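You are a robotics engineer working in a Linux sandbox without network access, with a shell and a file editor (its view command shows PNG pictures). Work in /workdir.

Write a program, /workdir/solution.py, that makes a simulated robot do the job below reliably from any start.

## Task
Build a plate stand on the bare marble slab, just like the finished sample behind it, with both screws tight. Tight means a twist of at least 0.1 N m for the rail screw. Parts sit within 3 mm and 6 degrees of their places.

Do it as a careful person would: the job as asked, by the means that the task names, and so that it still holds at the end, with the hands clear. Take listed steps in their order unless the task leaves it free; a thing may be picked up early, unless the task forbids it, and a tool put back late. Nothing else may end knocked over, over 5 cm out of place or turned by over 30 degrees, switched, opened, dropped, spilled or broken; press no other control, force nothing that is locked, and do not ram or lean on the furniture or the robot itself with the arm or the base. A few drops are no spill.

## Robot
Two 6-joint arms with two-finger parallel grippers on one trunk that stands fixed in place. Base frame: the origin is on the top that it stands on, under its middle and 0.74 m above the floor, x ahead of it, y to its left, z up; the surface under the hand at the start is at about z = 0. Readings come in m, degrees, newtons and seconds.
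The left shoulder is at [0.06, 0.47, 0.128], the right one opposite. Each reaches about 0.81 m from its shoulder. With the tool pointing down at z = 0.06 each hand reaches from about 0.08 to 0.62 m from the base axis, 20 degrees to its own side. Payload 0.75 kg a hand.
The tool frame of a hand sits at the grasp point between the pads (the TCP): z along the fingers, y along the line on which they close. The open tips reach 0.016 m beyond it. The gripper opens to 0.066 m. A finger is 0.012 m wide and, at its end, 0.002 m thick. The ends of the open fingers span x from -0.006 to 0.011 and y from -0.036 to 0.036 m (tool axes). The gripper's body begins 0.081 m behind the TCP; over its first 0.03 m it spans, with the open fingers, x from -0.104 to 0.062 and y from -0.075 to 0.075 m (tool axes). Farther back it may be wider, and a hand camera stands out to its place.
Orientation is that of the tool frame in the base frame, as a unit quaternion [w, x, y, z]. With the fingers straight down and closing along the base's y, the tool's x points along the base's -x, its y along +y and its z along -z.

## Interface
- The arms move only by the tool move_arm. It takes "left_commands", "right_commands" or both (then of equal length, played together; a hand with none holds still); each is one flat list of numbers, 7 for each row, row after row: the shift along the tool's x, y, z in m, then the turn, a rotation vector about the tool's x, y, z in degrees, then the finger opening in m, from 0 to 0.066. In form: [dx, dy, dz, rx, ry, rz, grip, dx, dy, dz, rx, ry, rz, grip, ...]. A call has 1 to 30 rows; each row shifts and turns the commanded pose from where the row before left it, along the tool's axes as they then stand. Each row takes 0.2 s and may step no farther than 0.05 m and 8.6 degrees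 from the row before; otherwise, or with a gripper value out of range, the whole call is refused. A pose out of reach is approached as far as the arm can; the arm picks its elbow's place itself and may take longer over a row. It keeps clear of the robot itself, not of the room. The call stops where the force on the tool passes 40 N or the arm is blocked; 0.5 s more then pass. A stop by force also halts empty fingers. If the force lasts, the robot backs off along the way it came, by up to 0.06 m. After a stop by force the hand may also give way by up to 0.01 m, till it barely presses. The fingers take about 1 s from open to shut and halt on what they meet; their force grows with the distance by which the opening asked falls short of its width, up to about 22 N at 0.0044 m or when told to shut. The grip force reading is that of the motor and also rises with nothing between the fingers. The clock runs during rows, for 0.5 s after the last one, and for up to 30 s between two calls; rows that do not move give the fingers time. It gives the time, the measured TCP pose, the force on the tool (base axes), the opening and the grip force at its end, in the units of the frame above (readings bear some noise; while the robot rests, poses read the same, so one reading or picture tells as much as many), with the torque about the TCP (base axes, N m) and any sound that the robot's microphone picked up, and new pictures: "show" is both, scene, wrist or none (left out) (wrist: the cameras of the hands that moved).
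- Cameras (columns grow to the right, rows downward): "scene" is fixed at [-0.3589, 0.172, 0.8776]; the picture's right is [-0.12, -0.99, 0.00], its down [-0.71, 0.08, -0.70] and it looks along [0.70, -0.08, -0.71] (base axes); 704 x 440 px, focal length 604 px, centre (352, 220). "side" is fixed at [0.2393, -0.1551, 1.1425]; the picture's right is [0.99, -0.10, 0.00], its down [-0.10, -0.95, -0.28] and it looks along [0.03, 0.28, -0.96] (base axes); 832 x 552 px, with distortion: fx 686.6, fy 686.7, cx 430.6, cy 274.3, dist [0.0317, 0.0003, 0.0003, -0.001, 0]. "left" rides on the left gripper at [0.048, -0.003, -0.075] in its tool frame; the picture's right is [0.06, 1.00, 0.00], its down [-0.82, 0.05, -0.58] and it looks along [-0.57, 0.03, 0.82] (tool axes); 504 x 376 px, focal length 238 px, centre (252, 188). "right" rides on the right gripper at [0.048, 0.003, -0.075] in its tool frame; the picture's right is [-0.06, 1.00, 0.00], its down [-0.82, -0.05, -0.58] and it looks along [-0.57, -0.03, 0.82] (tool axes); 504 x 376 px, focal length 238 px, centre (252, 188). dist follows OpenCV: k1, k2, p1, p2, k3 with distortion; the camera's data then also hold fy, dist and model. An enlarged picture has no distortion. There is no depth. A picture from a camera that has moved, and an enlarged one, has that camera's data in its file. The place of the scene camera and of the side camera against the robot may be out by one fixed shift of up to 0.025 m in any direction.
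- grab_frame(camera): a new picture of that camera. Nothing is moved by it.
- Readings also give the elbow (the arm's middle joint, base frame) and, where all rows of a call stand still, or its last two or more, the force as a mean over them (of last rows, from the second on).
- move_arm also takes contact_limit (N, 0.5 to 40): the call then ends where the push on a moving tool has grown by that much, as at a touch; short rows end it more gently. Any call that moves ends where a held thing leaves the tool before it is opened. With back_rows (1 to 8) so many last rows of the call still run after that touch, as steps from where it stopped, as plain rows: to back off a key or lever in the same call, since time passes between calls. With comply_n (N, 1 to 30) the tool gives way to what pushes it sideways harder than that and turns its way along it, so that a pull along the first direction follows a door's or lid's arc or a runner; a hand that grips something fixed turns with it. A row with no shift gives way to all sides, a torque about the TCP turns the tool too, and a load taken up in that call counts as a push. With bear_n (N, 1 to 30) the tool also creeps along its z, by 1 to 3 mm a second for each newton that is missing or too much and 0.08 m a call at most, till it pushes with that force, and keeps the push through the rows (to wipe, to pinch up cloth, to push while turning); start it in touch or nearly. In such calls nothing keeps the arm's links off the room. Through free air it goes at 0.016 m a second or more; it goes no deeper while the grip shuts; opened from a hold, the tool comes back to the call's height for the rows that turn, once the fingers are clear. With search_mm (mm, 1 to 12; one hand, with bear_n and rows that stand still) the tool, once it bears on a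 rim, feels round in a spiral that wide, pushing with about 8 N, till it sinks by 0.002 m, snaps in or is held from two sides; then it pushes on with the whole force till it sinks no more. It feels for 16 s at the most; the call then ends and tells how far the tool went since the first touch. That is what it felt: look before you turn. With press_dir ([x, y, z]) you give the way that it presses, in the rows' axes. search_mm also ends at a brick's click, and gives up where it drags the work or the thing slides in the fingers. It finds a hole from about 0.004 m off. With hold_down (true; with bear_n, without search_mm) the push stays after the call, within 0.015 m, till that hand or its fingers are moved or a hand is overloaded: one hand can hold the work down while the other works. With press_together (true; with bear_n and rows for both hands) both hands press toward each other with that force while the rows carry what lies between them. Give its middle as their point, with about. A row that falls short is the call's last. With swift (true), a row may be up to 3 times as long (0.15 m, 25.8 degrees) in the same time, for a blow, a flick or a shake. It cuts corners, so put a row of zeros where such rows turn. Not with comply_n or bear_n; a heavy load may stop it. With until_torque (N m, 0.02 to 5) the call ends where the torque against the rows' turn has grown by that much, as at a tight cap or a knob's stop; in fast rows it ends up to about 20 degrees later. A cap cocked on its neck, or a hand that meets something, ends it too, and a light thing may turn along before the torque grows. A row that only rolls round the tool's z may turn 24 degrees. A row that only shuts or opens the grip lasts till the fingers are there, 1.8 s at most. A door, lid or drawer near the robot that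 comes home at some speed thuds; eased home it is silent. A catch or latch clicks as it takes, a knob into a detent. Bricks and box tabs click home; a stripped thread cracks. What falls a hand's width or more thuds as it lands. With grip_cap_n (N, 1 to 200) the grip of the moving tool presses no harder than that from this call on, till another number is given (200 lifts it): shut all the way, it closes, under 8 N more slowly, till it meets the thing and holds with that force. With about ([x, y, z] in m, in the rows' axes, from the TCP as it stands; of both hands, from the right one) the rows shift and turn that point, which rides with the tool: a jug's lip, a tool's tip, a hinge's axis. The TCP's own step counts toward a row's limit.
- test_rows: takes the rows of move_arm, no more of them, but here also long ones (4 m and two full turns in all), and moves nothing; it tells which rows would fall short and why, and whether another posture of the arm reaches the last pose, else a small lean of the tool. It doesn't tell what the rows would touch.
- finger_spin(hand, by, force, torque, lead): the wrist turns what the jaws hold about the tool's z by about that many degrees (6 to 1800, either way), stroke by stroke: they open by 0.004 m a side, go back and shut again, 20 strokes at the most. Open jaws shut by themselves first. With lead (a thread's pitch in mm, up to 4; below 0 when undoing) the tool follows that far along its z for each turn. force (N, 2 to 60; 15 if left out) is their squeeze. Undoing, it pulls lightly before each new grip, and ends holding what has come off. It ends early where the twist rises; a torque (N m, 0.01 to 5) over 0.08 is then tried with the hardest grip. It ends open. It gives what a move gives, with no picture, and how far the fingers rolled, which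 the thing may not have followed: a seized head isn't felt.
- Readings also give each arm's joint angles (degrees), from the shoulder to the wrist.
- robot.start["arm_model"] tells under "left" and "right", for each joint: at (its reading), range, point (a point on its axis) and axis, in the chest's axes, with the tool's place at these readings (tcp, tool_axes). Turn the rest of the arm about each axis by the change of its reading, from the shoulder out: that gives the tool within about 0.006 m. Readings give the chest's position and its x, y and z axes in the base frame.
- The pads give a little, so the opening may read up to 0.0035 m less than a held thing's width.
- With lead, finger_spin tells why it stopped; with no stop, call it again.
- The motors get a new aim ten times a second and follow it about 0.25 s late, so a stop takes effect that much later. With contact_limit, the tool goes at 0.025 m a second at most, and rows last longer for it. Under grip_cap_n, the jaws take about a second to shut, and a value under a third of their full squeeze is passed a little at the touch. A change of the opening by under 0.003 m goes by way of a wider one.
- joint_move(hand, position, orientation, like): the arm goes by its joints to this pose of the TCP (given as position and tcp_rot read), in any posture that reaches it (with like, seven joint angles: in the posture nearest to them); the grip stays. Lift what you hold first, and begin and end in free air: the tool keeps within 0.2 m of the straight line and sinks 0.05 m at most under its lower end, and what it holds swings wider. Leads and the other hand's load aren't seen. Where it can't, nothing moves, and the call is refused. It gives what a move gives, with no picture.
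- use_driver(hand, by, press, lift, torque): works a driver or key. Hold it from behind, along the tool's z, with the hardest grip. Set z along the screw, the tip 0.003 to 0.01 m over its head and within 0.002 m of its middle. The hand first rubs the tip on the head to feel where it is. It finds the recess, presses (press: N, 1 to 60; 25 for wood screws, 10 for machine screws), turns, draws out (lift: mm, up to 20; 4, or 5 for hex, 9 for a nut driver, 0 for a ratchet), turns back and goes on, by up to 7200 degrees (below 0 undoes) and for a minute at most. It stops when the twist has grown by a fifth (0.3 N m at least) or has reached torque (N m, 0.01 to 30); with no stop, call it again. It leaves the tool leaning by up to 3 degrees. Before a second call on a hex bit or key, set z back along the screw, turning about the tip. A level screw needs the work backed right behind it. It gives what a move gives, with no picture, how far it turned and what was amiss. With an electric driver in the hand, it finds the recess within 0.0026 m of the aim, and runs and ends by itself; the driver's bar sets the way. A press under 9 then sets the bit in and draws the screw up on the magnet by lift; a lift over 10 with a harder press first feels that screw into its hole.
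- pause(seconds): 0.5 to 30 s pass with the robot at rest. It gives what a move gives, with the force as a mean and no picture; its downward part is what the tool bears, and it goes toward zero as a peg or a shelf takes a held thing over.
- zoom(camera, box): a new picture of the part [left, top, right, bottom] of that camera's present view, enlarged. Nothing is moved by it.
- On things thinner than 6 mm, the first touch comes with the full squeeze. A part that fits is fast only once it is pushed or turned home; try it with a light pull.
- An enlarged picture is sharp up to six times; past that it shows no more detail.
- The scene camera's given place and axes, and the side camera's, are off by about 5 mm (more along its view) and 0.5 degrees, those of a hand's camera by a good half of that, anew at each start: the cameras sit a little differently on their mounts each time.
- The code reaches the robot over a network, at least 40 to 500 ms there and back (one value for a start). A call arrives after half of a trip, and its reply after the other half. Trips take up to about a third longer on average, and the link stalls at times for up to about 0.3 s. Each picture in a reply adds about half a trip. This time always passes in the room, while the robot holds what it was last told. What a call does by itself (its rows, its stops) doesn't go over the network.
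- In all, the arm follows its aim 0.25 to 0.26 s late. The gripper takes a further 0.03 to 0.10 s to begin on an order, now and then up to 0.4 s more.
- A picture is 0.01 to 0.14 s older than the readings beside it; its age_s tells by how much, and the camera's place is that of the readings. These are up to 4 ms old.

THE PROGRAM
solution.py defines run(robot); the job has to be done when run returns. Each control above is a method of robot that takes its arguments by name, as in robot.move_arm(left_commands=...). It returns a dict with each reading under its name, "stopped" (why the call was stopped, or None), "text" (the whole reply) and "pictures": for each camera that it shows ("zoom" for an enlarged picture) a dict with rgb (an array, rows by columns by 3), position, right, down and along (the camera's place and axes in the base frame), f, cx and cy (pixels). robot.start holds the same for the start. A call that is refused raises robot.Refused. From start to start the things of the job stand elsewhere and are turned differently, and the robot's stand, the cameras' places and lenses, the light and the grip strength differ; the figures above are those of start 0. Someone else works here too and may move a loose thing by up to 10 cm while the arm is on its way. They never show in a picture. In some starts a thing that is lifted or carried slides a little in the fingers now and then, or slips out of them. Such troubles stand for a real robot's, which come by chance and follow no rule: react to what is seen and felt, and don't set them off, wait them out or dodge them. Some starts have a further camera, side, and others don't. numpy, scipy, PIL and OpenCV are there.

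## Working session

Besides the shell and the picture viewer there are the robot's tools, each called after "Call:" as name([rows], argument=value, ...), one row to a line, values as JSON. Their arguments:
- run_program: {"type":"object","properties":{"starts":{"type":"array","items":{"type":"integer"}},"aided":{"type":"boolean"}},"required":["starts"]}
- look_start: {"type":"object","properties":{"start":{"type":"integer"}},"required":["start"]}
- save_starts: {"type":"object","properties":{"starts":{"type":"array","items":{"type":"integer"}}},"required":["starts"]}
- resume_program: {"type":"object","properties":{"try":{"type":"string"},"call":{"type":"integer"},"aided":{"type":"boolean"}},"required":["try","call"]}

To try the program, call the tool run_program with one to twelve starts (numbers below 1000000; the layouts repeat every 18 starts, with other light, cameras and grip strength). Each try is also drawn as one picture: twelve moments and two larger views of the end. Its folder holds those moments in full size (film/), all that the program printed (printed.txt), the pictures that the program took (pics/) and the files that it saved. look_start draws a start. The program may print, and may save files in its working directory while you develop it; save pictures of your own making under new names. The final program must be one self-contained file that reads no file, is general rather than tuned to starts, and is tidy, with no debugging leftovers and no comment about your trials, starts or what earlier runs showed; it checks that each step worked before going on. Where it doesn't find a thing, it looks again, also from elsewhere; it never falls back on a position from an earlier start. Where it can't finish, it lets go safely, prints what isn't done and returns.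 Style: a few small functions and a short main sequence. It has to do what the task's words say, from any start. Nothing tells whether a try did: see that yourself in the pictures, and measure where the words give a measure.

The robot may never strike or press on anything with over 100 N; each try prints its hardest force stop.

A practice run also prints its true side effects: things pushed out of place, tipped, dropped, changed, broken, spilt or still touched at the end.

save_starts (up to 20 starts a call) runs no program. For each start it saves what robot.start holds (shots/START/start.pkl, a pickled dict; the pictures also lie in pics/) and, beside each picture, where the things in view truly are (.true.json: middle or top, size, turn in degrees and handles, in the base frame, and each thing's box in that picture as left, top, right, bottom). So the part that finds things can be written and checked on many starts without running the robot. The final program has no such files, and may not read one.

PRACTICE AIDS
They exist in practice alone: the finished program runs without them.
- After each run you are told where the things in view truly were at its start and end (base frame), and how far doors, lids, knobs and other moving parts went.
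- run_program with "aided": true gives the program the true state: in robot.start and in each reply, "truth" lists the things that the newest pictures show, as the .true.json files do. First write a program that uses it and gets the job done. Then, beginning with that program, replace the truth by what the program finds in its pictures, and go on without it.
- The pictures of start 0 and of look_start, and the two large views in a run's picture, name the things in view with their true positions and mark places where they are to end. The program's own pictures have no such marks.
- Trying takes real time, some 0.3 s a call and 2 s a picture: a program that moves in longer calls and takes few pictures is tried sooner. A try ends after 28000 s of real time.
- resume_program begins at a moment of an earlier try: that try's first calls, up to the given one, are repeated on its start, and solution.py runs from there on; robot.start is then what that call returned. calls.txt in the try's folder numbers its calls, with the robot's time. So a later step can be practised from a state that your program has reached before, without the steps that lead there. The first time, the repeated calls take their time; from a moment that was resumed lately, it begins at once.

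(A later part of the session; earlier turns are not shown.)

```bash
cd /workdir && ls && cat src/a_base.py
```

```text
__pycache__
pics
runs
shots
solution.py
src
start0
tmp
"""Builds the plate stand with the left arm, guided by that hand's camera."""
import cv2
import numpy as np
from numpy.linalg import inv, norm
from scipy.ndimage import map_coordinates
from scipy.optimize import least_squares
from scipy.spatial.transform import Rotation

# Sizes in m. Poses are 4 x 4 matrices; the frame of a part lies in the middle of its underside.
OPEN = 0.066
SLAB = np.array([0.15, 0.31, 0.018])
RAIL = np.array([0.022, 0.23, 0.02])
RAIL_X, RAIL_Y, RAIL_END = (-0.042, 0.042), 0.03, 0.104
PEG_HOLES = np.arange(-2, 3) * 0.038
RING_Y = -0.122


class Trouble(Exception):
    """A step did not work."""


# ---------------------------------------------------------------- geometry

def pose(position=(0, 0, 0), rotation=np.eye(3)):
    matrix = np.eye(4)
    matrix[:3, :3], matrix[:3, 3] = rotation, position
    return matrix


def shift(x=0.0, y=0.0, z=0.0):
    return pose((x, y, z))


def turn(axis, angle):
    """A rotation by an angle in radians about axis 0, 1 or 2."""
    i, j = (axis + 1) % 3, (axis + 2) % 3
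    matrix = np.eye(4)
    matrix[i, i] = matrix[j, j] = np.cos(angle)
    matrix[j, i], matrix[i, j] = np.sin(angle), -np.sin(angle)
    return matrix


def from_vector(vector):
    return pose(vector[:3], Rotation.from_rotvec(vector[3:]).as_matrix())


def to_vector(matrix):
    return np.r_[matrix[:3, 3], Rotation.from_matrix(matrix[:3, :3]).as_rotvec()]


def apply(matrix, points):
    return np.asarray(points) @ matrix[:3, :3].T + matrix[:3, 3]


def heading(matrix):
    return np.arctan2(matrix[1, 0], matrix[0, 0])


def on_table(x, y, yaw):
    return shift(x, y) @ turn(2, yaw)


def tool_pose(position, yaw, pitch=0.0, roll=0.0):
    """Fingers down, facing yaw, their tips swung that way by pitch (degrees)."""
    yaw, pitch, roll = np.radians([yaw, pitch, roll])
    return pose(position) @ turn(2, yaw) @ turn(1, -pitch) @ turn(0, roll) @ turn(1, np.pi)


# ---------------------------------------------------------------- arm

SHOULDER = np.array([0.06, 0.47, 0.1279])
UPPER_ARM, FOREARM, HAND = np.array([0.05955, 0, 0.3]), 0.3, 0.1998
JOINT_LOW = np.radians([-170, -98, 22, -170, 12, -168])
JOINT_HIGH = np.radians([170, 66, 172, 170, 121, 168])


def link_frames(q):
    base = pose(SHOULDER) @ turn(2, -q[0])
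    upper = base @ turn(1, q[1])
    elbow = upper @ pose(UPPER_ARM) @ turn(1, q[2] - np.pi / 2)
    forearm = elbow @ shift(FOREARM) @ turn(0, -q[3])
    wrist = forearm @ turn(1, q[4])
    tool = wrist @ turn(0, -q[5]) @ shift(HAND) @ turn(1, np.pi / 2)
    return base, upper, elbow, forearm, wrist, tool


def forward(q):
    return link_frames(q)[-1]


def joint_axes(q):
    frames = link_frames(q)
    axes = [sign * f[:3, k] for f, k, sign in zip(frames, (2, 1, 1, 0, 1, 2), (-1, 1, 1, -1, 1, -1))]
    return np.array(axes), np.array([f[:3, 3] for f in frames])


def inverse(tool):
    """The joint angles for a tool pose, or None where it is out of reach."""
    x, y, z = tool[:3, 3] - HAND * tool[:3, 2] - SHOULDER
    span, upper = norm([x, y, z]), norm(UPPER_ARM)
    if not 0.05 < span < upper + FOREARM:
        return None
    crank = np.arctan2(UPPER_ARM[0], UPPER_ARM[2])
    q0 = -np.arctan2(y, x)
    q1 = np.arctan2(np.hypot(x, y), z) - np.arccos((upper**2 + span**2 - FOREARM**2) / (2 * upper * span)) - crank
    q2 = crank + np.pi - np.arccos((upper**2 + FOREARM**2 - span**2) / (2 * upper * FOREARM))
    w = turn(1, np.pi / 2 - q1 - q2) @ turn(2, q0) @ tool @ turn(1, -np.pi / 2)
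    q = np.array([q0, q1, q2, -np.arctan2(w[1, 0], -w[2, 0]), np.arccos(w[0, 0]), -np.arctan2(w[0, 1], w[0, 2])])
    return q if np.all((JOINT_LOW < q) & (q < JOINT_HIGH)) else None


def joint_lag(q):
    """How far each joint hangs behind its aim under gravity, and how far more friction holds it."""
    axes, points = joint_axes(q)
    masses = ((0.8, (points[1] + points[2]) / 2, 1), (0.8, (points[2] + points[3]) / 2, 2),
              (0.9, 0.55 * points[3] + 0.45 * points[5], 5))
    torque = sum(m * (np.cross(c - points, [0, 0, -9.8]) * axes).sum(1) * (np.arange(6) <= last)
                 for m, c, last in masses)
    sag = -np.radians([0, 0.145, 0.14, 0.5, 0.5, 0]) * torque
    return sag, np.radians([0.2, 0.17 + 0.085 * abs(torque[1]), 0.5, 0.2, 0.3, 0.18])


def read_tool(reply, hand="left"):
    w, x, y, z = reply[hand + "_tcp_rot"]
    return pose(reply[hand + "_position"], Rotation.from_quat([x, y, z, w]).as_matrix())


def read_joints(reply):
    """The joint angles, sharpened by the finer reading of the tool's pose."""
    q = np.radians(np.delete(reply["left_joint angles"], 2))
    axes, points = joint_axes(q)
    read, reckoned = read_tool(reply), forward(q)
    slopes = np.vstack([np.cross(axes, points[5] - points).T, axes.T, np.eye(6)])
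    error = np.r_[read[:3, 3] - reckoned[:3, 3], to_vector(read @ inv(reckoned))[3:], np.zeros(6)]
    weight = 1 / np.repeat([1e-4, 7e-4, 5e-4, 5e-4], 3)
    return q + np.linalg.lstsq(slopes * weight[:, None], error * weight, rcond=None)[0]


def row(start, end, grip):
    step = to_vector(inv(start) @ end)
    return [*map(float, step[:3]), *map(float, np.degrees(step[3:])), float(grip)]


class Arm:
    """The left arm. Its poses are true ones: the readings, corrected by the calibrated joint offsets."""

    def __init__(self, robot):
        self.robot, self.stand, self.offsets, self.grip = robot, np.eye(4), np.zeros(6), OPEN
        self.trim = np.zeros((2, 6))
        self.take(robot.start)
        picture = robot.start["pictures"]["left"]
        axes = Rotation.from_matrix(np.array([picture[k] for k in ("right", "down", "along")]).T)
        self.mount = inv(forward(self.q)) @ pose(picture["position"], axes.as_matrix())
        self.anchor()

    def take(self, reply):
        self.reply, self.q, self.opening = reply, read_joints(reply), reply["left_opening"]

    def tool_at(self, q):
        return self.stand @ forward(q + self.offsets)

    @property
    def tool(self):
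        return self.tool_at(self.q)

    def joints(self, tool):
        q = inverse(inv(self.stand) @ tool)
        if q is None:
            raise Trouble("a pose is out of reach")
        return q - self.offsets

    def play(self, aims, **options):
        """Sends the motors through a list of joint aims."""
        for first in range(0, len(aims), 30):
            chain = [forward(q) for q in [self.aim, *aims[first:first + 30]]]
            rows = [value for a, b in zip(chain, chain[1:]) for value in row(a, b, self.grip)]
            self.aim = aims[first:first + 30][-1]
            self.take(self.robot.move_arm(left_commands=rows, **options))
            if self.reply["stopped"]:
                self.aim = self.q + joint_lag(self.q)[0]
                return False
        return True

    def anchor(self):
        """Tells the motors an absolute aim, here in free air, so that later rows start from a known pose."""
        self.aim = self.q + joint_lag(self.q)[0]
        tool = forward(self.aim)
        x, y, z, w = map(float, Rotation.from_matrix(tool[:3, :3]).as_quat())
        self.take(self.robot.joint_move(hand="left", position=tool[:3, 3].tolist(), orientation=[w, x, y, z],
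                                        like=self.reply["left_joint angles"]))

    def follow(self, tools, pace=1.0, free=True):
        """Moves through tool poses, making up for sag and friction; what is left over in free air is learned."""
        aims, before = [self.aim], self.q
        for q in map(self.joints, tools):
            sag, friction = joint_lag(q)
            way = np.clip((q - before) / np.radians(0.1), -1, 1)
            blend = np.array([1 - way, 1 + way]) / 2
            aims.append(q + sag + friction * way + (blend * self.trim).sum(0))
            before = q
        if not self.play(timed(aims, pace)):
            raise Trouble("the arm was stopped: " + self.reply["stopped"])
        if free:
            self.trim += 0.25 * blend * np.clip(q - self.q, -0.01, 0.01)

    def move(self, tool, pace=1.0, free=True):
        self.follow(straight(self.tool, tool), pace, free)

    def miss(self, tool, point):
        return apply(self.tool, point) - apply(tool, point)

    def fingers(self, grip, **options):
        self.grip = grip
        self.play([self.aim] * 2, **options)

    def look(self):
        self.play([self.aim], show="wrist")
        return View(self, self.reply["pictures"]["left"])


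def straight(start, end):
    """Poses along the straight line from one pose to another."""
    step = to_vector(inv(start) @ end)
    count = int(max(norm(step[:3]) / 0.02, norm(step[3:]) / 0.1)) + 1
    return [start @ from_vector(step * k / count) for k in range(1, count + 1)]


def timed(aims, pace):
    """Resamples a joint path into rows that start and end gently."""
    tools = [forward(q) for q in aims]
    steps = np.array([to_vector(inv(a) @ b) for a, b in zip(tools, tools[1:])])
    cost = np.maximum(norm(steps[:, :3], axis=1) / 0.042, norm(steps[:, 3:], axis=1) / np.radians(7.2)) / pace
    along = np.r_[0, np.cumsum(cost + 1e-6)]
    count = int(along[-1]) + 3
    speed = np.minimum(np.minimum(np.arange(1, count + 1), np.arange(count, 0, -1)), 3)
    while along[-1] * speed.max() > speed.sum():
        speed = np.insert(speed, len(speed) // 2, 3)
    marks = np.cumsum(speed) / speed.sum() * along[-1]
    return list(np.array([np.interp(marks, along, joint) for joint in np.array(aims).T]).T)


def park_right_arm(robot):
    """Takes the right hand to its own side."""
    reply = robot.start
    for _ in range(4):
        tool = read_tool(reply, "right")
        if tool[1, 3] < -0.35:
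            return
        path = [tool, *straight(tool, pose((0.33, -0.45, 0.25), tool[:3, :3]))][:31]
        reply = robot.move_arm(right_commands=[value for a, b in zip(path, path[1:]) for value in row(a, b, OPEN)])
    raise Trouble("the right hand is in the way")
```

```bash
cd /workdir && cat src/b_vision.py src/c_survey.py src/d_parts.py
```

```text
# ---------------------------------------------------------------- pictures

LIGHT, DARK, WARM, COLD = (1, 0), (-1, 0), (0, 1), (0, -1)
FINGER_HULL = np.array([(x, y, z) for xs, ys, z in (((-0.002, 0.011), (-0.0005, 0.003), 0.016),
                                                   ((0.022,), (0.001, 0.09), -0.042),
                                                   ((-0.025,), (0.001, 0.09), -0.07)) for x in xs for y in ys])


class View:
    """A picture of the hand's camera: its brightness, its warmth and what the fingers leave clear."""

    def __init__(self, arm, picture):
        self.arm, self.q, self.f = arm, arm.q, picture["f"]
        self.centre = np.array([picture["cx"], picture["cy"]]) - 0.5
        light = cv2.GaussianBlur((np.float32(picture["rgb"]) / 255) ** 2.2, (0, 0), 0.7)
        self.bright, self.warm = light.mean(2), light[..., 0] - light[..., 2]
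        self.clear = np.ones(self.bright.shape, np.uint8)
        for side in (-1, 1):
            finger = (FINGER_HULL + [0, arm.opening / 2, 0]) * [1, side, 1]
            hull = cv2.convexHull(np.int32(self.pixels(apply(inv(arm.mount), finger))))
            cv2.fillConvexPoly(self.clear, hull, 0)
        self.clear = cv2.erode(self.clear, np.ones((5, 5)), borderValue=0)

    @property
    def camera(self):
        return self.arm.tool_at(self.q) @ self.arm.mount

    def pixels(self, points):
        return points[..., :2] / np.maximum(points[..., 2:], 0.002) * self.f + self.centre


def edge(points, along, outward, outside):
    """Edge samples: place, direction, outward direction, and how the outside differs from the inside."""
    return np.hstack([np.broadcast_to(part, (len(points), np.shape(part)[-1]))
                      for part in (points, along, outward, outside)])


def line(start, end, outward, outside, step=0.004):
    way = np.subtract(end, start)
    count = max(2, int(norm(way) / step))
    return edge(start + (np.arange(count)[:, None] + 0.5) / count * way, way / norm(way), outward, outside)


def circle(centre, radius, outside, count=16):
    angle = np.arange(count) * 2 * np.pi / count
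    outward = np.c_[np.cos(angle), np.sin(angle), 0 * angle]
    return edge(centre + radius * outward, np.cross([0, 0, 1], outward), outward, outside)


def facing(edges, eye, sign=1):
    """The samples on the side toward the eye, or with sign -1 away from it."""
    sight = eye - edges[:, :3]
    return edges[sign * (sight * edges[:, 6:9]).sum(1) > 0]


def rectangle(size, z, outside):
    a, b = size[0] / 2, size[1] / 2
    return np.vstack([line((-a, s * b, z), (a, s * b, z), (0, s, 0), outside) for s in (-1, 1)]
                     + [line((s * a, -b, z), (s * a, b, z), (s, 0, 0), outside) for s in (-1, 1)])


def find_edges(view, placed, edges, reach):
    """Looks for each edge sample across its direction, within reach pixels."""
    at = view.pixels(apply(placed, edges[:, :3]))
    along, outward = (view.pixels(apply(placed, edges[:, :3] + 1e-4 * edges[:, k:k + 3])) - at for k in (3, 6))
    normal = along[:, ::-1] * [1, -1] / (norm(along, axis=1, keepdims=True) + 1e-9)
    normal *= np.sign((normal * outward).sum(1, keepdims=True))
    offsets = np.arange(-reach - 1, reach + 1.01, 0.5)
    probes = (at[:, None] + offsets[:, None] * normal[:, None]).transpose(2, 0, 1)[::-1]
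    clear = map_coordinates(view.clear, probes, order=0) > 0
    bright, warm = (map_coordinates(channel, probes, order=1) for channel in (view.bright, view.warm))
    profile = (edges[:, 9:10] * bright + edges[:, 10:11] * warm) / (bright.mean(1, keepdims=True) + 0.01)
    slope = (profile[:, 2:] - profile[:, :-2]) * (clear[:, 2:] & clear[:, :-2])
    best = np.argmax(slope[:, 1:-1] * np.exp(-0.5 * (offsets[2:-2] / reach) ** 2), axis=1) + 1
    before, peak, after = (slope[np.arange(len(best)), best + k] for k in (-1, 0, 1))
    visible = clear[:, len(offsets) // 2]
    found = visible & (peak > 0.06) & (peak >= np.maximum(before, after)) & (before * after != 0)
    offset = offsets[best + 1] + 0.25 * (before - after) / np.minimum(before - 2 * peak + after, -1e-9)
    return visible, found, at + offset[:, None] * normal, normal


class Fit:
    """The pose of an edge model in a view, fitted from a guess that is good to spread (m and radians)."""

    def __init__(self, view, model, guess, spread, reaches=(6, 4, 2, 2)):
        origin, prior = inv(view.camera) @ guess, np.diag(1 / np.square([*spread, 0.2]))
        self.view, self.placed, glare = view, origin, 0.0
        for reach in reaches:
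            edges = model(inv(self.placed)[:3, 3])
            visible, found, seen, normal = find_edges(view, self.placed, edges, reach)
            points, side, seen, normal = edges[found, :3], np.sign(edges[found, 9:].sum(1)), seen[found], normal[found]
            for scale in np.maximum(reach / np.array([2, 4, 6]), 0.4):
                local = apply(self.placed, points)
                error = ((view.pixels(local) - seen) * normal).sum(1) + glare * side
                pull = np.c_[normal, -(normal * local[:, :2]).sum(1) / local[:, 2]] * view.f / local[:, 2:]
                pull = pull @ self.placed[:3, :3]
                slopes = np.c_[pull, np.cross(points, pull), side]
                weight = 0.5 / (scale * (1 + (error / scale) ** 2)) ** 2
                stiffness = slopes.T @ (slopes * weight[:, None]) + prior
                push = slopes.T @ (weight * error) + prior @ [*to_vector(inv(origin) @ self.placed), glare]
                step = -np.linalg.solve(stiffness, push)
                self.placed, glare = self.placed @ from_vector(step[:6]), glare + step[6]
        self.doubt, self.glare = inv(stiffness)[:6, :6], glare
        self.count = int((abs(error) < 1).sum())
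        self.share = self.count / max(visible.sum(), 1)

    @property
    def pose(self):
        return self.view.camera @ self.placed


def plan(view, channel, z, area, cell):
    """A picture redrawn as a map of the level z over area (x0, y0, x1, y1), and where that map is valid."""
    to_camera = inv(view.camera) @ np.array([[cell, 0, area[0]], [0, cell, area[1]], [0, 0, z], [0, 0, 1]])
    lens = np.array([[view.f, 0, view.centre[0]], [0, view.f, view.centre[1]], [0, 0, 1]])
    size = tuple(int(round((area[k + 2] - area[k]) / cell)) for k in (0, 1))
    drawn, valid = (cv2.warpPerspective(np.float32(layer), lens @ to_camera[:3], size,
                                        flags=cv2.INTER_LINEAR | cv2.WARP_INVERSE_MAP)
                    for layer in (channel, view.clear))
    return drawn, np.float32(valid > 0.99)


def correlate(image, kernel):
    return cv2.filter2D(image, -1, np.float32(kernel), borderType=cv2.BORDER_CONSTANT)


def kernel_grid(radius, cell, yaw):
    """The coordinates, in the frame of a part turned by yaw, of the cells round it."""
    y, x = np.mgrid[-int(radius / cell):int(radius / cell) + 1, -int(radius / cell):int(radius / cell) + 1] * cell
    return x * np.cos(yaw) + y * np.sin(yaw), y * np.cos(yaw) - x * np.sin(yaw)


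def patch_mean(drawn, valid, patch):
    """At each place of a map, its mean under a patch, and the share of the patch that is valid."""
    cover = correlate(valid, patch / patch.sum())
    return correlate(drawn * valid, patch / patch.sum()) / np.maximum(cover, 0.3), cover


def peaks(scores, yaws, area, cell, count, apart):
    """The best places in a stack of score maps, one map for each yaw: (score, pose)."""
    best, which, found = np.max(scores, 0), np.argmax(scores, 0), []
    for _ in range(count):
        j, i = np.unravel_index(np.argmax(best), best.shape)
        found.append((best[j, i], on_table(area[0] + i * cell, area[1] + j * cell, yaws[which[j, i]])))
        cv2.circle(best, (int(i), int(j)), int(apart / cell), -9, -1)
    return found


# ---------------------------------------------------------------- the slab, and calibration on it

def slab_edges(eye):
    inserts = [(x, RAIL_Y + RAIL_END, SLAB[2]) for x in RAIL_X]
    return np.vstack([rectangle(SLAB, SLAB[2], DARK)]
                     + [circle(c, 0.0052, (1, -0.5)) for c in inserts])


def spot_slab(view):
    """Places where a view shows a pale, unwarm oblong of the slab's size."""
    area, cell, yaws = (-0.1, -0.45, 0.75, 0.45), 0.005, np.radians(np.arange(-40, 41, 4))
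    drawn, valid = plan(view, 0.3 * np.log(view.bright + 0.01) - abs(view.warm) / (view.bright + 0.01), SLAB[2],
                        area, cell)
    scores = []
    for yaw in yaws:
        x, y = kernel_grid(0.2, cell, yaw)
        beyond = np.maximum(abs(x) - SLAB[0] / 2, abs(y) - SLAB[1] / 2)
        inside, cover = patch_mean(drawn, valid, beyond < 0)
        outside, _ = patch_mean(drawn, valid, (beyond > 0) & (beyond < 0.025))
        scores.append((inside - outside) * np.clip(cover / 0.7, 0, 1))
    return [place for _, place in peaks(scores, yaws, area, cell, 2, 0.12)]


def calibrate(arm, fits, nominal):
    """Finds the joint offsets, camera mount and lean of the stand that bring all sightings of the slab to agree."""
    spread = np.r_[[0.01] * 2, [0.06] * 3, [0.003] * 3, [0.005] * 3, 0.004, 0.01, 0.01, 1, 1, 1]
    floor = np.diag(np.repeat([1.5e-4, 5e-4], 3) ** 2)
    weights = [np.linalg.cholesky(inv(fit.doubt + floor)).T for fit in fits]

    def errors(x):
        arm.offsets, arm.mount = np.r_[0, x[:5]], nominal @ from_vector(x[5:11])
        arm.stand = pose(SHOULDER) @ from_vector([0, 0, *x[11:14], 0]) @ pose(-SHOULDER)
        back = inv(on_table(*x[14:]))
        return np.concatenate([w @ to_vector(back @ fit.pose) for w, fit in zip(weights, fits)] + [x / spread])

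    start = np.r_[np.zeros(14), fits[-1].pose[:2, 3], heading(fits[-1].pose)]
    result = least_squares(errors, start, x_scale=np.minimum(spread, 0.03), max_nfev=6)
    result = least_squares(errors, result.x, x_scale=np.minimum(spread, 0.03), loss="cauchy", f_scale=2, max_nfev=6)
    misfit = np.sqrt(np.mean(errors(result.x) ** 2))
    return on_table(*result.x[14:]), misfit


LOOSE = np.repeat([0.03, 0.1], 3)
SLAB_VIEWS = ((-90, 0, 0), (-75, 25, 0), (-60, 5, 22), (-50, 10, -25), (0, 0, 0), (20, 0, -20),
              (-125, 15, 10), (-165, 0, 15))


def within_reach(tool):
    """A pose, drawn toward the shoulder as far as is needed to reach it."""
    way = (SHOULDER - tool[:3, 3]) * [1, 1, 0]
    for part in np.arange(0, 0.6, 0.02):
        nearer = pose(part * way) @ tool
        q = inverse(nearer)
        if q is not None and q[2] > np.radians(38):
            return nearer
    raise Trouble("a pose is out of reach")


def swing(arm, tool):
    """Goes to a pose in free air, turning the joints evenly and keeping up."""
    start, end = arm.q, arm.joints(tool)
    count = int(np.degrees(abs(end - start).max()) / 4) + 2
    path = [arm.tool_at(start + (end - start) * k / count) for k in range(1, count + 1)]
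    heights = np.linspace(arm.tool[2, 3], tool[2, 3], count + 1)[1:]
    arm.follow([shift(z=max(0.0, z - p[2, 3])) @ p for p, z in zip(path, heights)])


def find_slab(arm):
    for place, yaw in (((0.3, 0.17, 0.26), -90), ((0.24, 0.14, 0.26), -60), ((0.36, 0.2, 0.26), -110)):
        swing(arm, tool_pose(place, yaw))
        view = arm.look()
        fits = [Fit(view, slab_edges, guess, LOOSE, (16, 16, 10, 6, 4, 2, 2)) for guess in spot_slab(view)]
        fits = [fit for fit in fits if fit.share > 0.6 and fit.count > 100]
        if fits:
            return min(fits, key=lambda fit: fit.pose[0, 3])
    raise Trouble("the slab was not found")


def study_slab(arm):
    """Looks at the slab from many sides and calibrates on it; gives its pose."""
    nominal, fits = arm.mount, [find_slab(arm)]
    slab, misfit = calibrate(arm, fits, nominal)
    for yaw, pitch, roll in SLAB_VIEWS:
        ahead = 0.08 * abs(np.sin(np.radians(yaw)))
        swing(arm, within_reach(slab @ tool_pose((0, 0.02, 0.02), yaw, pitch, roll) @ shift(ahead, 0, -0.19)))
        fit = Fit(arm.look(), slab_edges, slab, LOOSE, (16, 10, 6, 4, 2, 2))
        if fit.share > 0.6:
            fits.append(fit)
            slab, misfit = calibrate(arm, fits, nominal)
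    print(len(fits), round(misfit,2), np.degrees(arm.offsets).round(2), (to_vector(inv(nominal) @ arm.mount)*1000).round(1), slab[:2, 3].round(4), np.degrees(heading(slab)).round(2))
    return slab


# ---------------------------------------------------------------- the parts

NEAR = np.repeat([0.003, 0.012], 3)


def rail_edges(eye):
    holes = [circle((0, y, RAIL[2]), 0.00515, WARM) for y in PEG_HOLES]
    ends = [circle((0, y, RAIL[2]), 0.0033, WARM, 12) for y in (-RAIL_END, RAIL_END)]
    return np.vstack([rectangle(RAIL, RAIL[2], COLD), *holes, *ends])
```

```bash
cd /workdir && cat tmp/dev.py tmp/e2.py tmp/off.py tmp/build.sh tmp/mont.py; cat runs/014_start0/printed.txt
```

```text
import pickle, time
np.set_printoptions(suppress=True, linewidth=200, precision=2)
LOG = []
class Spy:
    def __init__(s, robot):
        s.r = robot; s.start = robot.start; s.Refused = robot.Refused; s.truth = robot.start.get('truth')
    def __getattr__(s, name):
        def call(**k):
            r = getattr(s.r, name)(**k)
            if 'truth' in r: s.truth = r['truth']
            LOG.append((name, k, r)); return r
        return call
def dump(robot, **more):
    pickle.dump(dict(start=robot.start, log=LOG, **more), open('log.pkl', 'wb'))
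def things(robot, name): return [t for t in robot.truth if t['name'] == name]
def mm(v): return (np.array(v) * 1000).round(1)
def say(arm, tag, goal=None, point=(0, 0, 0)):
    r = arm.reply
    print(len(LOG), tag, 'miss', '' if goal is None else mm(arm.miss(goal, point)), 'F', r['left_ft_force'], 'op %.1f' % (arm.opening * 1000), r['left_gripper_force'], r['stopped'] or '', r.get('sound', ''))
def vec(M): e = to_vector(M); return np.r_[e[:3] * 1000, np.degrees(e[3:])].round(2)
def thread(arm, goal, point, top, depth, tries=8, tag=''):
    """goal: tool pose when home; top: height above home at which contact begins"""
    for k in range(tries):
        for h in ((0.012, 0.005) if k == 0 else (0.009, 0.004)):
            arm.move(shift(z=top + h) @ goal, 0.4)
        aim = shift(z=top - depth) @ goal
        arm.move(aim, 0.2, free=False); say(arm, tag + ' tap', aim, point)
        if arm.miss(aim, point)[2] < depth / 2: return True
    return False
def run(robot):
    robot = Spy(robot); T0 = robot.truth
    park_right_arm(robot)
    arm = Arm(robot)
    slab = study_slab(arm); W = slab @ shift(-0.35)
    try:
        for k, t in enumerate([t for t in T0 if t['name'] == 'beech rail']):
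            yaw = (t['yaw'] - 90 + 90) % 180 - 90
            rail = W @ on_table(*t['centre'][:2], np.radians(yaw))
            hold = tool_pose((0, 0, 0.0195), -90) @ shift(-0.003)
            arm.grip = 0.05
            swing(arm, shift(z=0.16) @ rail @ hold); arm.move(shift(z=0.07) @ rail @ hold)
            f = Fit(arm.look(), rail_edges, rail, NEAR); print('rail', f.count, vec(inv(rail) @ f.pose)); rail = f.pose
            arm.grip = 0.04
            arm.move(shift(z=0.025) @ rail @ hold); arm.move(rail @ hold, 0.5); say(arm, 'down', rail @ hold)
            arm.fingers(0)
            arm.move(shift(z=0.12) @ rail @ hold, 0.6)
            place = slab @ shift(RAIL_X[1 - k], RAIL_Y, SLAB[2])
            swing(arm, shift(0, 0.0, 0.10) @ place @ hold); arm.move(shift(z=0.04) @ place @ hold)
            v = arm.look(); f = Fit(v, rail_edges, arm.tool @ inv(hold), NEAR); g = Fit(v, slab_edges, slab, NEAR)
            print('in hand', f.count, vec(hold @ inv(arm.tool) @ f.pose), 'slab', g.count, vec(inv(slab) @ g.pose))
            hold = inv(f.pose) @ arm.tool; pin = apply(inv(hold), (0, -RAIL_END, 0))
            thread(arm, place @ hold, pin, 0.014, 0.007)
            goal = shift(z=-0.002) @ place @ hold; arm.move(goal, 0.3, free=False); say(arm, 'home', goal, pin)
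            v = arm.look(); f = Fit(v, rail_edges, arm.tool @ inv(hold), NEAR); print('placed', f.count, vec(inv(place) @ f.pose))
            arm.fingers(0.04); arm.move(shift(z=0.08) @ place @ hold); arm.grip = OPEN; arm.move(shift(0, 0.08, 0.08) @ place @ hold)
            v = arm.look(); f = Fit(v, rail_edges, place, NEAR); g = Fit(v, slab_edges, slab, NEAR); print('left', f.count, vec(inv(g.pose @ inv(slab) @ place) @ f.pose))
            arm.move(shift(0, 0.08, 0.15) @ place @ hold)
        for k, t in enumerate([t for t in T0 if t['name'] == 'rail screw']):
            screw = W @ shift(*t['centre'][:2], 0.006)
            hold = tool_pose((0, 0, 0.028 + 0.016), 104) @ shift(-0.002 * k)
            if inverse(screw @ hold) is None: hold = turn(2, np.pi) @ hold
            arm.grip = 0.03
            swing(arm, shift(z=0.13) @ screw @ hold); arm.move(shift(z=0.05) @ screw @ hold); arm.look()
            arm.move(shift(z=0.012) @ screw @ hold); arm.move(screw @ hold, 0.3); say(arm, 'down', screw @ hold); arm.look()
            arm.fingers(0); say(arm, 'shut', screw @ hold)
            arm.move(shift(z=0.1) @ screw @ hold, 0.4); say(arm, 'up')
            hold = tool_pose((0, 0, 0.028 + 0.016), -90) @ shift(-0.002 * k)
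            place = slab @ shift(RAIL_X[k], RAIL_Y + RAIL_END, 0.010)
            swing(arm, shift(z=0.09) @ place @ hold); arm.move(shift(-0.02*np.sign(RAIL_X[k]), 0, 0.05) @ place @ hold); arm.look(); robot.zoom(camera='left', box=[168, 80, 336, 206]); print(things(robot, 'rail screw'))
            tip = apply(inv(hold), (0, 0, 0))
            thread(arm, place @ hold, tip, 0.028, 0.007)
            for z in (0.013, 0.008, 0.005):
                goal = shift(z=z) @ place @ hold; arm.move(goal, 0.3, free=False); say(arm, z, goal, tip)
            arm.look(); print(things(robot, 'rail screw'))
            for i in range(3):
                r = robot.finger_spin(hand='left', by=1800, lead=1.0, torque=0.15); arm.take(r); print(r['text'].split('chest')[-1][-400:], r['stopped']); say(arm, 'spin', place @ hold, tip); print(vec(inv(place@hold)@arm.tool), r['clock'])
                if 'rose' in r['text'] or 'tight' in r['text'] or r['stopped']: break
            r = robot.move_arm(left_commands=[0, 0, -0.02, 0, 0, 0, 0.03] * 3, show='wrist'); arm.take(r); arm.grip = 0.03; print(things(robot, 'rail screw')); arm.anchor()
            arm.move(shift(z=0.06) @ arm.tool)
    except Trouble as e:
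        print(e)
    dump(robot, offsets=arm.offsets, mount=arm.mount, stand=arm.stand, slab=slab)
import sys,pickle; sys.path.insert(0,'/workdir')
import numpy as np,cv2
exec(open('/workdir/src/a_base.py').read())
import glob
for f in sorted(glob.glob('/workdir/src/[b-y]_*.py')): exec(compile(open(f).read(),f,'exec'))
np.set_printoptions(suppress=True,linewidth=200,precision=2)
Arm.anchor=lambda s:None
def load(run):
    d=pickle.load(open(f'/workdir/runs/{run}/log.pkl','rb'))
    class R: start=d['start']
    arm=Arm(R); arm.nominal=arm.mount; views=[]
    for i,(n,k,r) in enumerate(d['log']):
        if 'left_position' in r: arm.take(r)
        if 'left' in r.get('pictures',{}):
            v=View(arm,r['pictures']['left']); v.raw=r['pictures']['left']['rgb']; v.truth=r.get('truth'); v.i=i+1; v.opening=arm.opening; views.append(v)
    if d.get('offsets') is not None: arm.offsets,arm.mount,arm.stand=d['offsets'],d['mount'],d.get('stand',np.eye(4))
    return d,arm,views
def draw(v,placed=None,model=None,k=2,im=None,col=None,gamma=1):
    if im is None: im=cv2.resize((255*(v.raw[:,:,::-1]/255.)**gamma).astype('u1'),None,fx=k,fy=k,interpolation=cv2.INTER_CUBIC)
    if model is None: return im
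    E=model(inv(placed)[:3,3]); vis,found,seen,n=find_edges(v,placed,E,2)
    at=v.pixels(apply(placed,E[:,:3])); good=found&(norm(seen-at,axis=1)<1)
    for p,a,g in zip((at+.5)*k-.5,vis,good):
        if abs(p).max()<4000: cv2.circle(im,tuple((p*8).astype(int)),9,col or ((0,255,0) if g else (0,0,255) if a else (255,0,0)),-1,cv2.LINE_AA,3)
    return im
def sheet(ims,cols,out='/workdir/tmp/a.png'):
    H=max(i.shape[0] for i in ims);W=max(i.shape[1] for i in ims)
    ims=[np.pad(i if i.ndim==3 else np.dstack([i]*3),((0,H-i.shape[0]),(0,W-i.shape[1]),(0,0))) for i in ims]
    while len(ims)%cols: ims.append(np.zeros_like(ims[0]))
    cv2.imwrite(out,np.vstack([np.hstack(ims[i:i+cols]) for i in range(0,len(ims),cols)]))
def commands(d):
    t=read_tool(d['start']); C=tool_pose(t[:3,3]+[0,0,.004],0); out=[]
    global JOINT_LOW
    JOINT_LOW=JOINT_LOW-.3
    for n,k,r in d['log']:
        if n=='move_arm' and 'left_commands' in k:
            for x in np.reshape(k['left_commands'],(-1,7)): C=C@from_vector(np.r_[x[:3],np.radians(x[3:6])])
        if n=='joint_move': w,x,y,z=k['orientation']; C=pose(k['position'],Rotation.from_quat([x,y,z,w]).as_matrix())
        out.append(C)
    return out
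#!/bin/bash
cd /workdir; cat src/[a-y]_*.py "$@" > solution.py; python3 -m py_compile solution.py
#!/usr/bin/env python3
import sys,numpy as np,cv2,os
out=sys.argv[1]; cols=int(sys.argv[2]); w=int(sys.argv[3]); fs=sys.argv[4:]
ims=[]
for f in fs:
    im=cv2.imread(f); h=int(round(w*im.shape[0]/im.shape[1]))
    im=cv2.resize(im,(w,h),interpolation=cv2.INTER_AREA if w<im.shape[1] else cv2.INTER_CUBIC)
    cv2.putText(im,os.path.basename(f)[:-4],(4,14),0,0.5,(0,0,255),1)
    ims.append(im)
H=max(i.shape[0] for i in ims)
ims=[np.pad(i,((0,H-i.shape[0]),(0,0),(0,0))) for i in ims]
while len(ims)%cols: ims.append(np.zeros_like(ims[0]))
cv2.imwrite(out,np.vstack([np.hstack(ims[i:i+cols]) for i in range(0,len(ims),cols)]))
9 0.55 [ 0.   -0.2  -0.23  2.65  1.44  3.58] [-2.2 -0.3  1.7  3.8 -1.8 -1.3] [ 0.34 -0.01] -0.87
rail 158 [-0.38 -0.23  0.62  0.09 -0.04 -0.29]
24 down miss [-1.   0.7 -1.4] F [0.9, -0.6, 3.7] op 39.9 0.1  
in hand 120 [ 0.05 -1.15  1.55 -0.17 -0.04 -0.19] slab 45 [ 0.16 -0.5   0.07 -0.01  0.04  0.01]
32  tap miss [ 1.1 -0.7  0.5] F [2.6, -3.6, 6.6] op 21.6 21.6  
33 home miss [ 1.3 -0.6  9.4] F [-9.3, 11.7, 13.8] op 21.6 21.8  
placed 80 [ 1.41 -0.42  7.43 -2.15 -0.4  -0.15]
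left 199 [ 0.74 -0.2   0.25  0.08  0.08 -0.26]
rail 154 [ 0.31 -0.07  0.84  0.07 -0.01  0.28]
44 down miss [-1.8 -0.1 -0.3] F [2.2, 0.1, 2.5] op 39.7 0.0  
in hand 120 [ 0.08 -0.13  1.02 -0.12 -0.09 -0.11] slab 33 [ 0.13 -0.86 -0.   -0.06  0.01 -0.03]
52  tap miss [0.4 0.1 0.2] F [0.0, -1.7, 2.8] op 21.6 22.1  
53 home miss [0.3 0.1 2.8] F [1.0, -3.0, 10.2] op 21.6 21.9  
placed 129 [ 0.12  0.16  0.18  0.01 -0.26  0.17]
left 199 [-0.11  0.42  0.4   0.1   0.06  0.15]
64 down miss [-0.  -0.   0.1] F [-0.5, -0.4, 3.4] op 29.6 0.0  
66 shut miss [-0.4  0.6 -1.8] F [1.0, -1.6, 5.5] op 9.9 22.5  
67 up miss  F [0.6, -0.6, -4.5] op 9.9 22.3  
[{'name': 'rail screw', 'centre': [0.328, 0.136, 0.076], 'size': [0.011, 0.011, 0.032], 'yaw': -90.0, 'tilt': 1, 'foot_top_z': [0.06, 0.092]}, {'name': 'rail screw', 'centre': [0.289, 0.237, 0.022], 'size': [0.011, 0.011, 0.032], 'yaw': 104.0, 'tilt': 0, 'foot_top_z': [0.006, 0.038]}]
74  tap miss [ 1.  -0.7  5.1] F [-1.3, 0.4, 10.9] op 9.9 22.0  
77  tap miss [ 0.7 -3.4  4.3] F [0.1, -1.8, 10.1] op 9.9 21.7  
80  tap miss [ 1.1 -3.2  4.1] F [2.0, -3.6, 10.1] op 9.9 22.2  
83  tap miss [-0.   0.   4.3] F [-2.4, 3.4, 9.5] op 9.9 21.9  
86  tap miss [ 0.8 -2.7  3.3] F [-0.3, -1.7, 8.4] op 9.9 22.3  
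87 0.013 miss [ 1.3 -7.4  9. ] F [1.1, -5.6, 12.8] op 9.9 21.8  
88 0.008 miss [ 0.8  0.1 -0.6] F [0.4, -1.5, 3.0] op 9.9 21.8  
89 0.005 miss [ 0.9 -0.1  0.5] F [5.2, -7.6, 0.8] op 9.9 21.9  
[{'name': 'rail screw', 'centre': [0.309, 0.146, 0.041], 'size': [0.011, 0.011, 0.032], 'yaw': -90.0, 'tilt': 53, 'foot_top_z': [0.027, 0.055]}, {'name': 'rail screw', 'centre': [0.289, 0.237, 0.022], 'size': [0.011, 0.011, 0.032], 'yaw': 104.0, 'tilt': 0, 'foot_top_z': [0.006, 0.038]}]
 axes: [[1.0, 0.0, 0.0], [0.0, 1.0, 0.0], [0.0, 0.0, 1.0]]
fingers rolled: 110.0
strokes: 2
stopped: the grip shut on nothing the grip shut on nothing
91 spin miss [-0.2  0.5  1.2] F [0.8, -0.4, 0.0] op 0.0 0.1 the grip shut on nothing 
[ 1.23 -0.11 -1.2   0.21 -0.92 -2.59] 166.9
[{'name': 'rail screw', 'centre': [0.316, 0.175, 0.016], 'size': [0.011, 0.011, 0.032], 'yaw': 120.0, 'tilt': 180, 'foot_top_z': [0.0, 0.032]}, {'name': 'rail screw', 'centre': [0.289, 0.237, 0.022], 'size': [0.011, 0.011, 0.032], 'yaw': 104.0, 'tilt': 0, 'foot_top_z': [0.006, 0.038]}]
99 down miss [ 0.  -0.2 -1.1] F [0.2, -0.7, 3.3] op 30.0 0.1  
101 shut miss [ 0.1  0.6 -1.7] F [0.6, 0.2, 4.9] op 9.9 22.0  
102 up miss  F [0.2, -1.0, -4.0] op 9.9 21.6  
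[{'name': 'rail screw', 'centre': [0.316, 0.175, 0.016], 'size': [0.011, 0.011, 0.032], 'yaw': 120.0, 'tilt': 180, 'foot_top_z': [0.0, 0.032]}, {'name': 'rail screw', 'centre': [0.372, 0.136, 0.078], 'size': [0.011, 0.011, 0.032], 'yaw': -90.0, 'tilt': 1, 'foot_top_z': [0.062, 0.094]}]
109  tap miss [-0.1  1.   1.3] F [1.0, -1.4, 2.9] op 9.9 22.0  
110 0.013 miss [-1.   0.8 -0.3] F [-0.9, 0.3, 3.5] op 9.9 21.4  
111 0.008 miss [-0.6  0.5 -0.3] F [0.0, -0.8, 3.4] op 9.9 21.9  
112 0.005 miss [-0.9  1.1 -0.6] F [0.7, -1.0, 3.7] op 9.9 21.9  
[{'name': 'rail screw', 'centre': [0.316, 0.175, 0.016], 'size': [0.011, 0.011, 0.032], 'yaw': 120.0, 'tilt': 180, 'foot_top_z': [0.0, 0.032]}, {'name': 'rail screw', 'centre': [0.391, 0.134, 0.032], 'size': [0.011, 0.011, 0.032], 'yaw': -89.0, 'tilt': 0, 'foot_top_z': [0.016, 0.048]}]
 axes: [[1.0, 0.0, 0.0], [0.0, 1.0, 0.0], [0.0, 0.0, 1.0]]
fingers rolled: 215.0
strokes: 7
stopped: the arm has no room for the strokes the arm has no room for the strokes
114 spin miss [ 1.5 -1.4  5.3] F [-1.9, 2.4, 0.2] op 10.1 13.5 the arm has no room for the strokes 
[  1.83  -0.05  -5.32  -0.11  -0.2  124.25] 258.0
[{'name': 'rail screw', 'centre': [0.316, 0.175, 0.016], 'size': [0.011, 0.011, 0.032], 'yaw': 120.0, 'tilt': 180, 'foot_top_z': [0.0, 0.032]}, {'name': 'rail screw', 'centre': [0.391, 0.134, 0.031], 'size': [0.011, 0.011, 0.032], 'yaw': 61.0, 'tilt': 0, 'foot_top_z': [0.015, 0.047]}]
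a pose is out of reach
```

View /workdir/runs/014_start0/film.png

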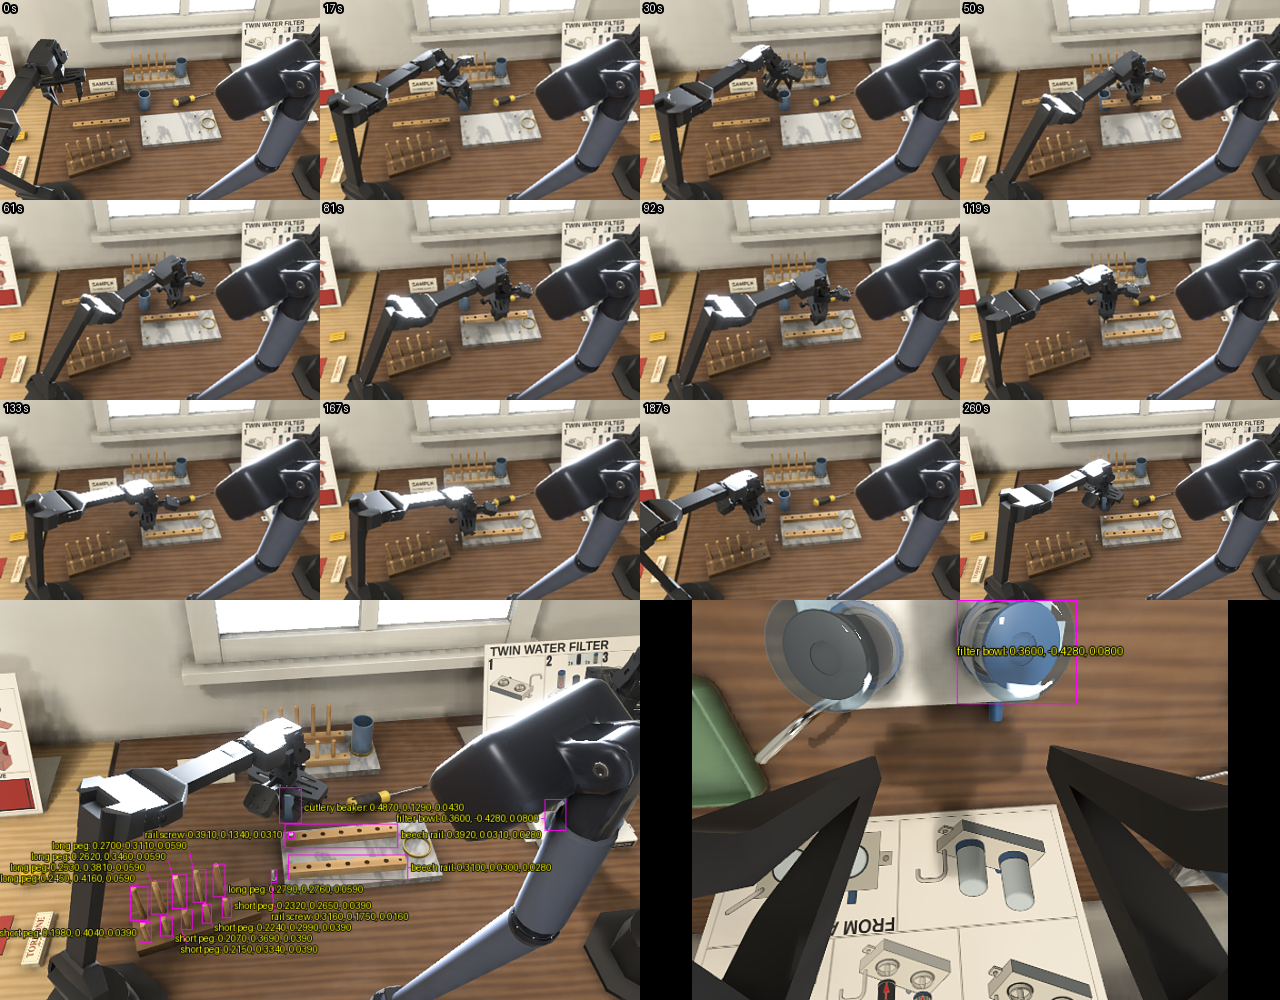

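```bash
cd /workdir && ls runs/014_start0/pics runs/014_start0; tail -50 runs/014_start0/calls.txt | cut -c1-220
```

```text
runs/014_start0:
calls.txt
film
film.png
log.pkl
pics
printed.txt
solution.py

runs/014_start0/pics:
000_left.json
000_left.png
000_right.json
000_right.png
000_scene.json
000_scene.png
000_side.json
000_side.png
003_left.json
003_left.png
006_left.json
006_left.png
008_left.json
008_left.png
011_left.json
011_left.png
014_left.json
014_left.png
016_left.json
016_left.png
019_left.json
019_left.png
022_left.json
022_left.png
024_left.json
024_left.png
028_left.json
028_left.png
037_left.json
037_left.png
043_left.json
043_left.png
048_left.json
048_left.png
053_left.json
053_left.png
062_left.json
062_left.png
068_left.json
068_left.png
073_left.json
073_left.png
078_left.json
078_left.png
081_left.json
081_left.png
088_left.json
088_left.png
089_zoom.json
089_zoom.png
111_left.json
111_left.png
115_left.json
115_left.png
121_left.json
121_left.png
124_left.json
124_left.png
130_left.json
130_left.png
131_zoom.json
131_zoom.png
139_left.json
139_left.png
142_left.json
142_left.png
67 112.5 s move_arm
68 119.0 s move_arm
69 120.5 s move_arm
70 121.3 s move_arm
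71 121.5 s zoom
72 123.0 s move_arm
73 124.5 s move_arm
74 125.9 s move_arm
75 127.4 s move_arm
76 128.9 s move_arm
77 130.3 s move_arm
78 131.8 s move_arm
79 133.2 s move_arm
80 134.7 s move_arm
81 136.1 s move_arm
82 137.6 s move_arm
83 139.0 s move_arm
84 140.5 s move_arm
85 142.0 s move_arm
86 143.4 s move_arm
87 144.7 s move_arm
88 145.9 s move_arm
89 147.2 s move_arm
90 148.1 s move_arm
91 166.9 s finger_spin
92 168.1 s move_arm
93 169.0 s joint_move
94 170.5 s move_arm
95 176.9 s move_arm
96 178.6 s move_arm
97 179.4 s move_arm
98 180.8 s move_arm
99 182.0 s move_arm
100 182.9 s move_arm
101 184.4 s move_arm
102 186.9 s move_arm
103 193.3 s move_arm
104 194.6 s move_arm
105 195.5 s move_arm
106 195.7 s zoom
107 197.2 s move_arm
108 198.4 s move_arm
109 199.9 s move_arm
110 201.2 s move_arm
111 202.4 s move_arm
112 203.7 s move_arm
113 204.5 s move_arm
114 258.0 s finger_spin
115 259.2 s move_arm
116 260.2 s joint_move
```

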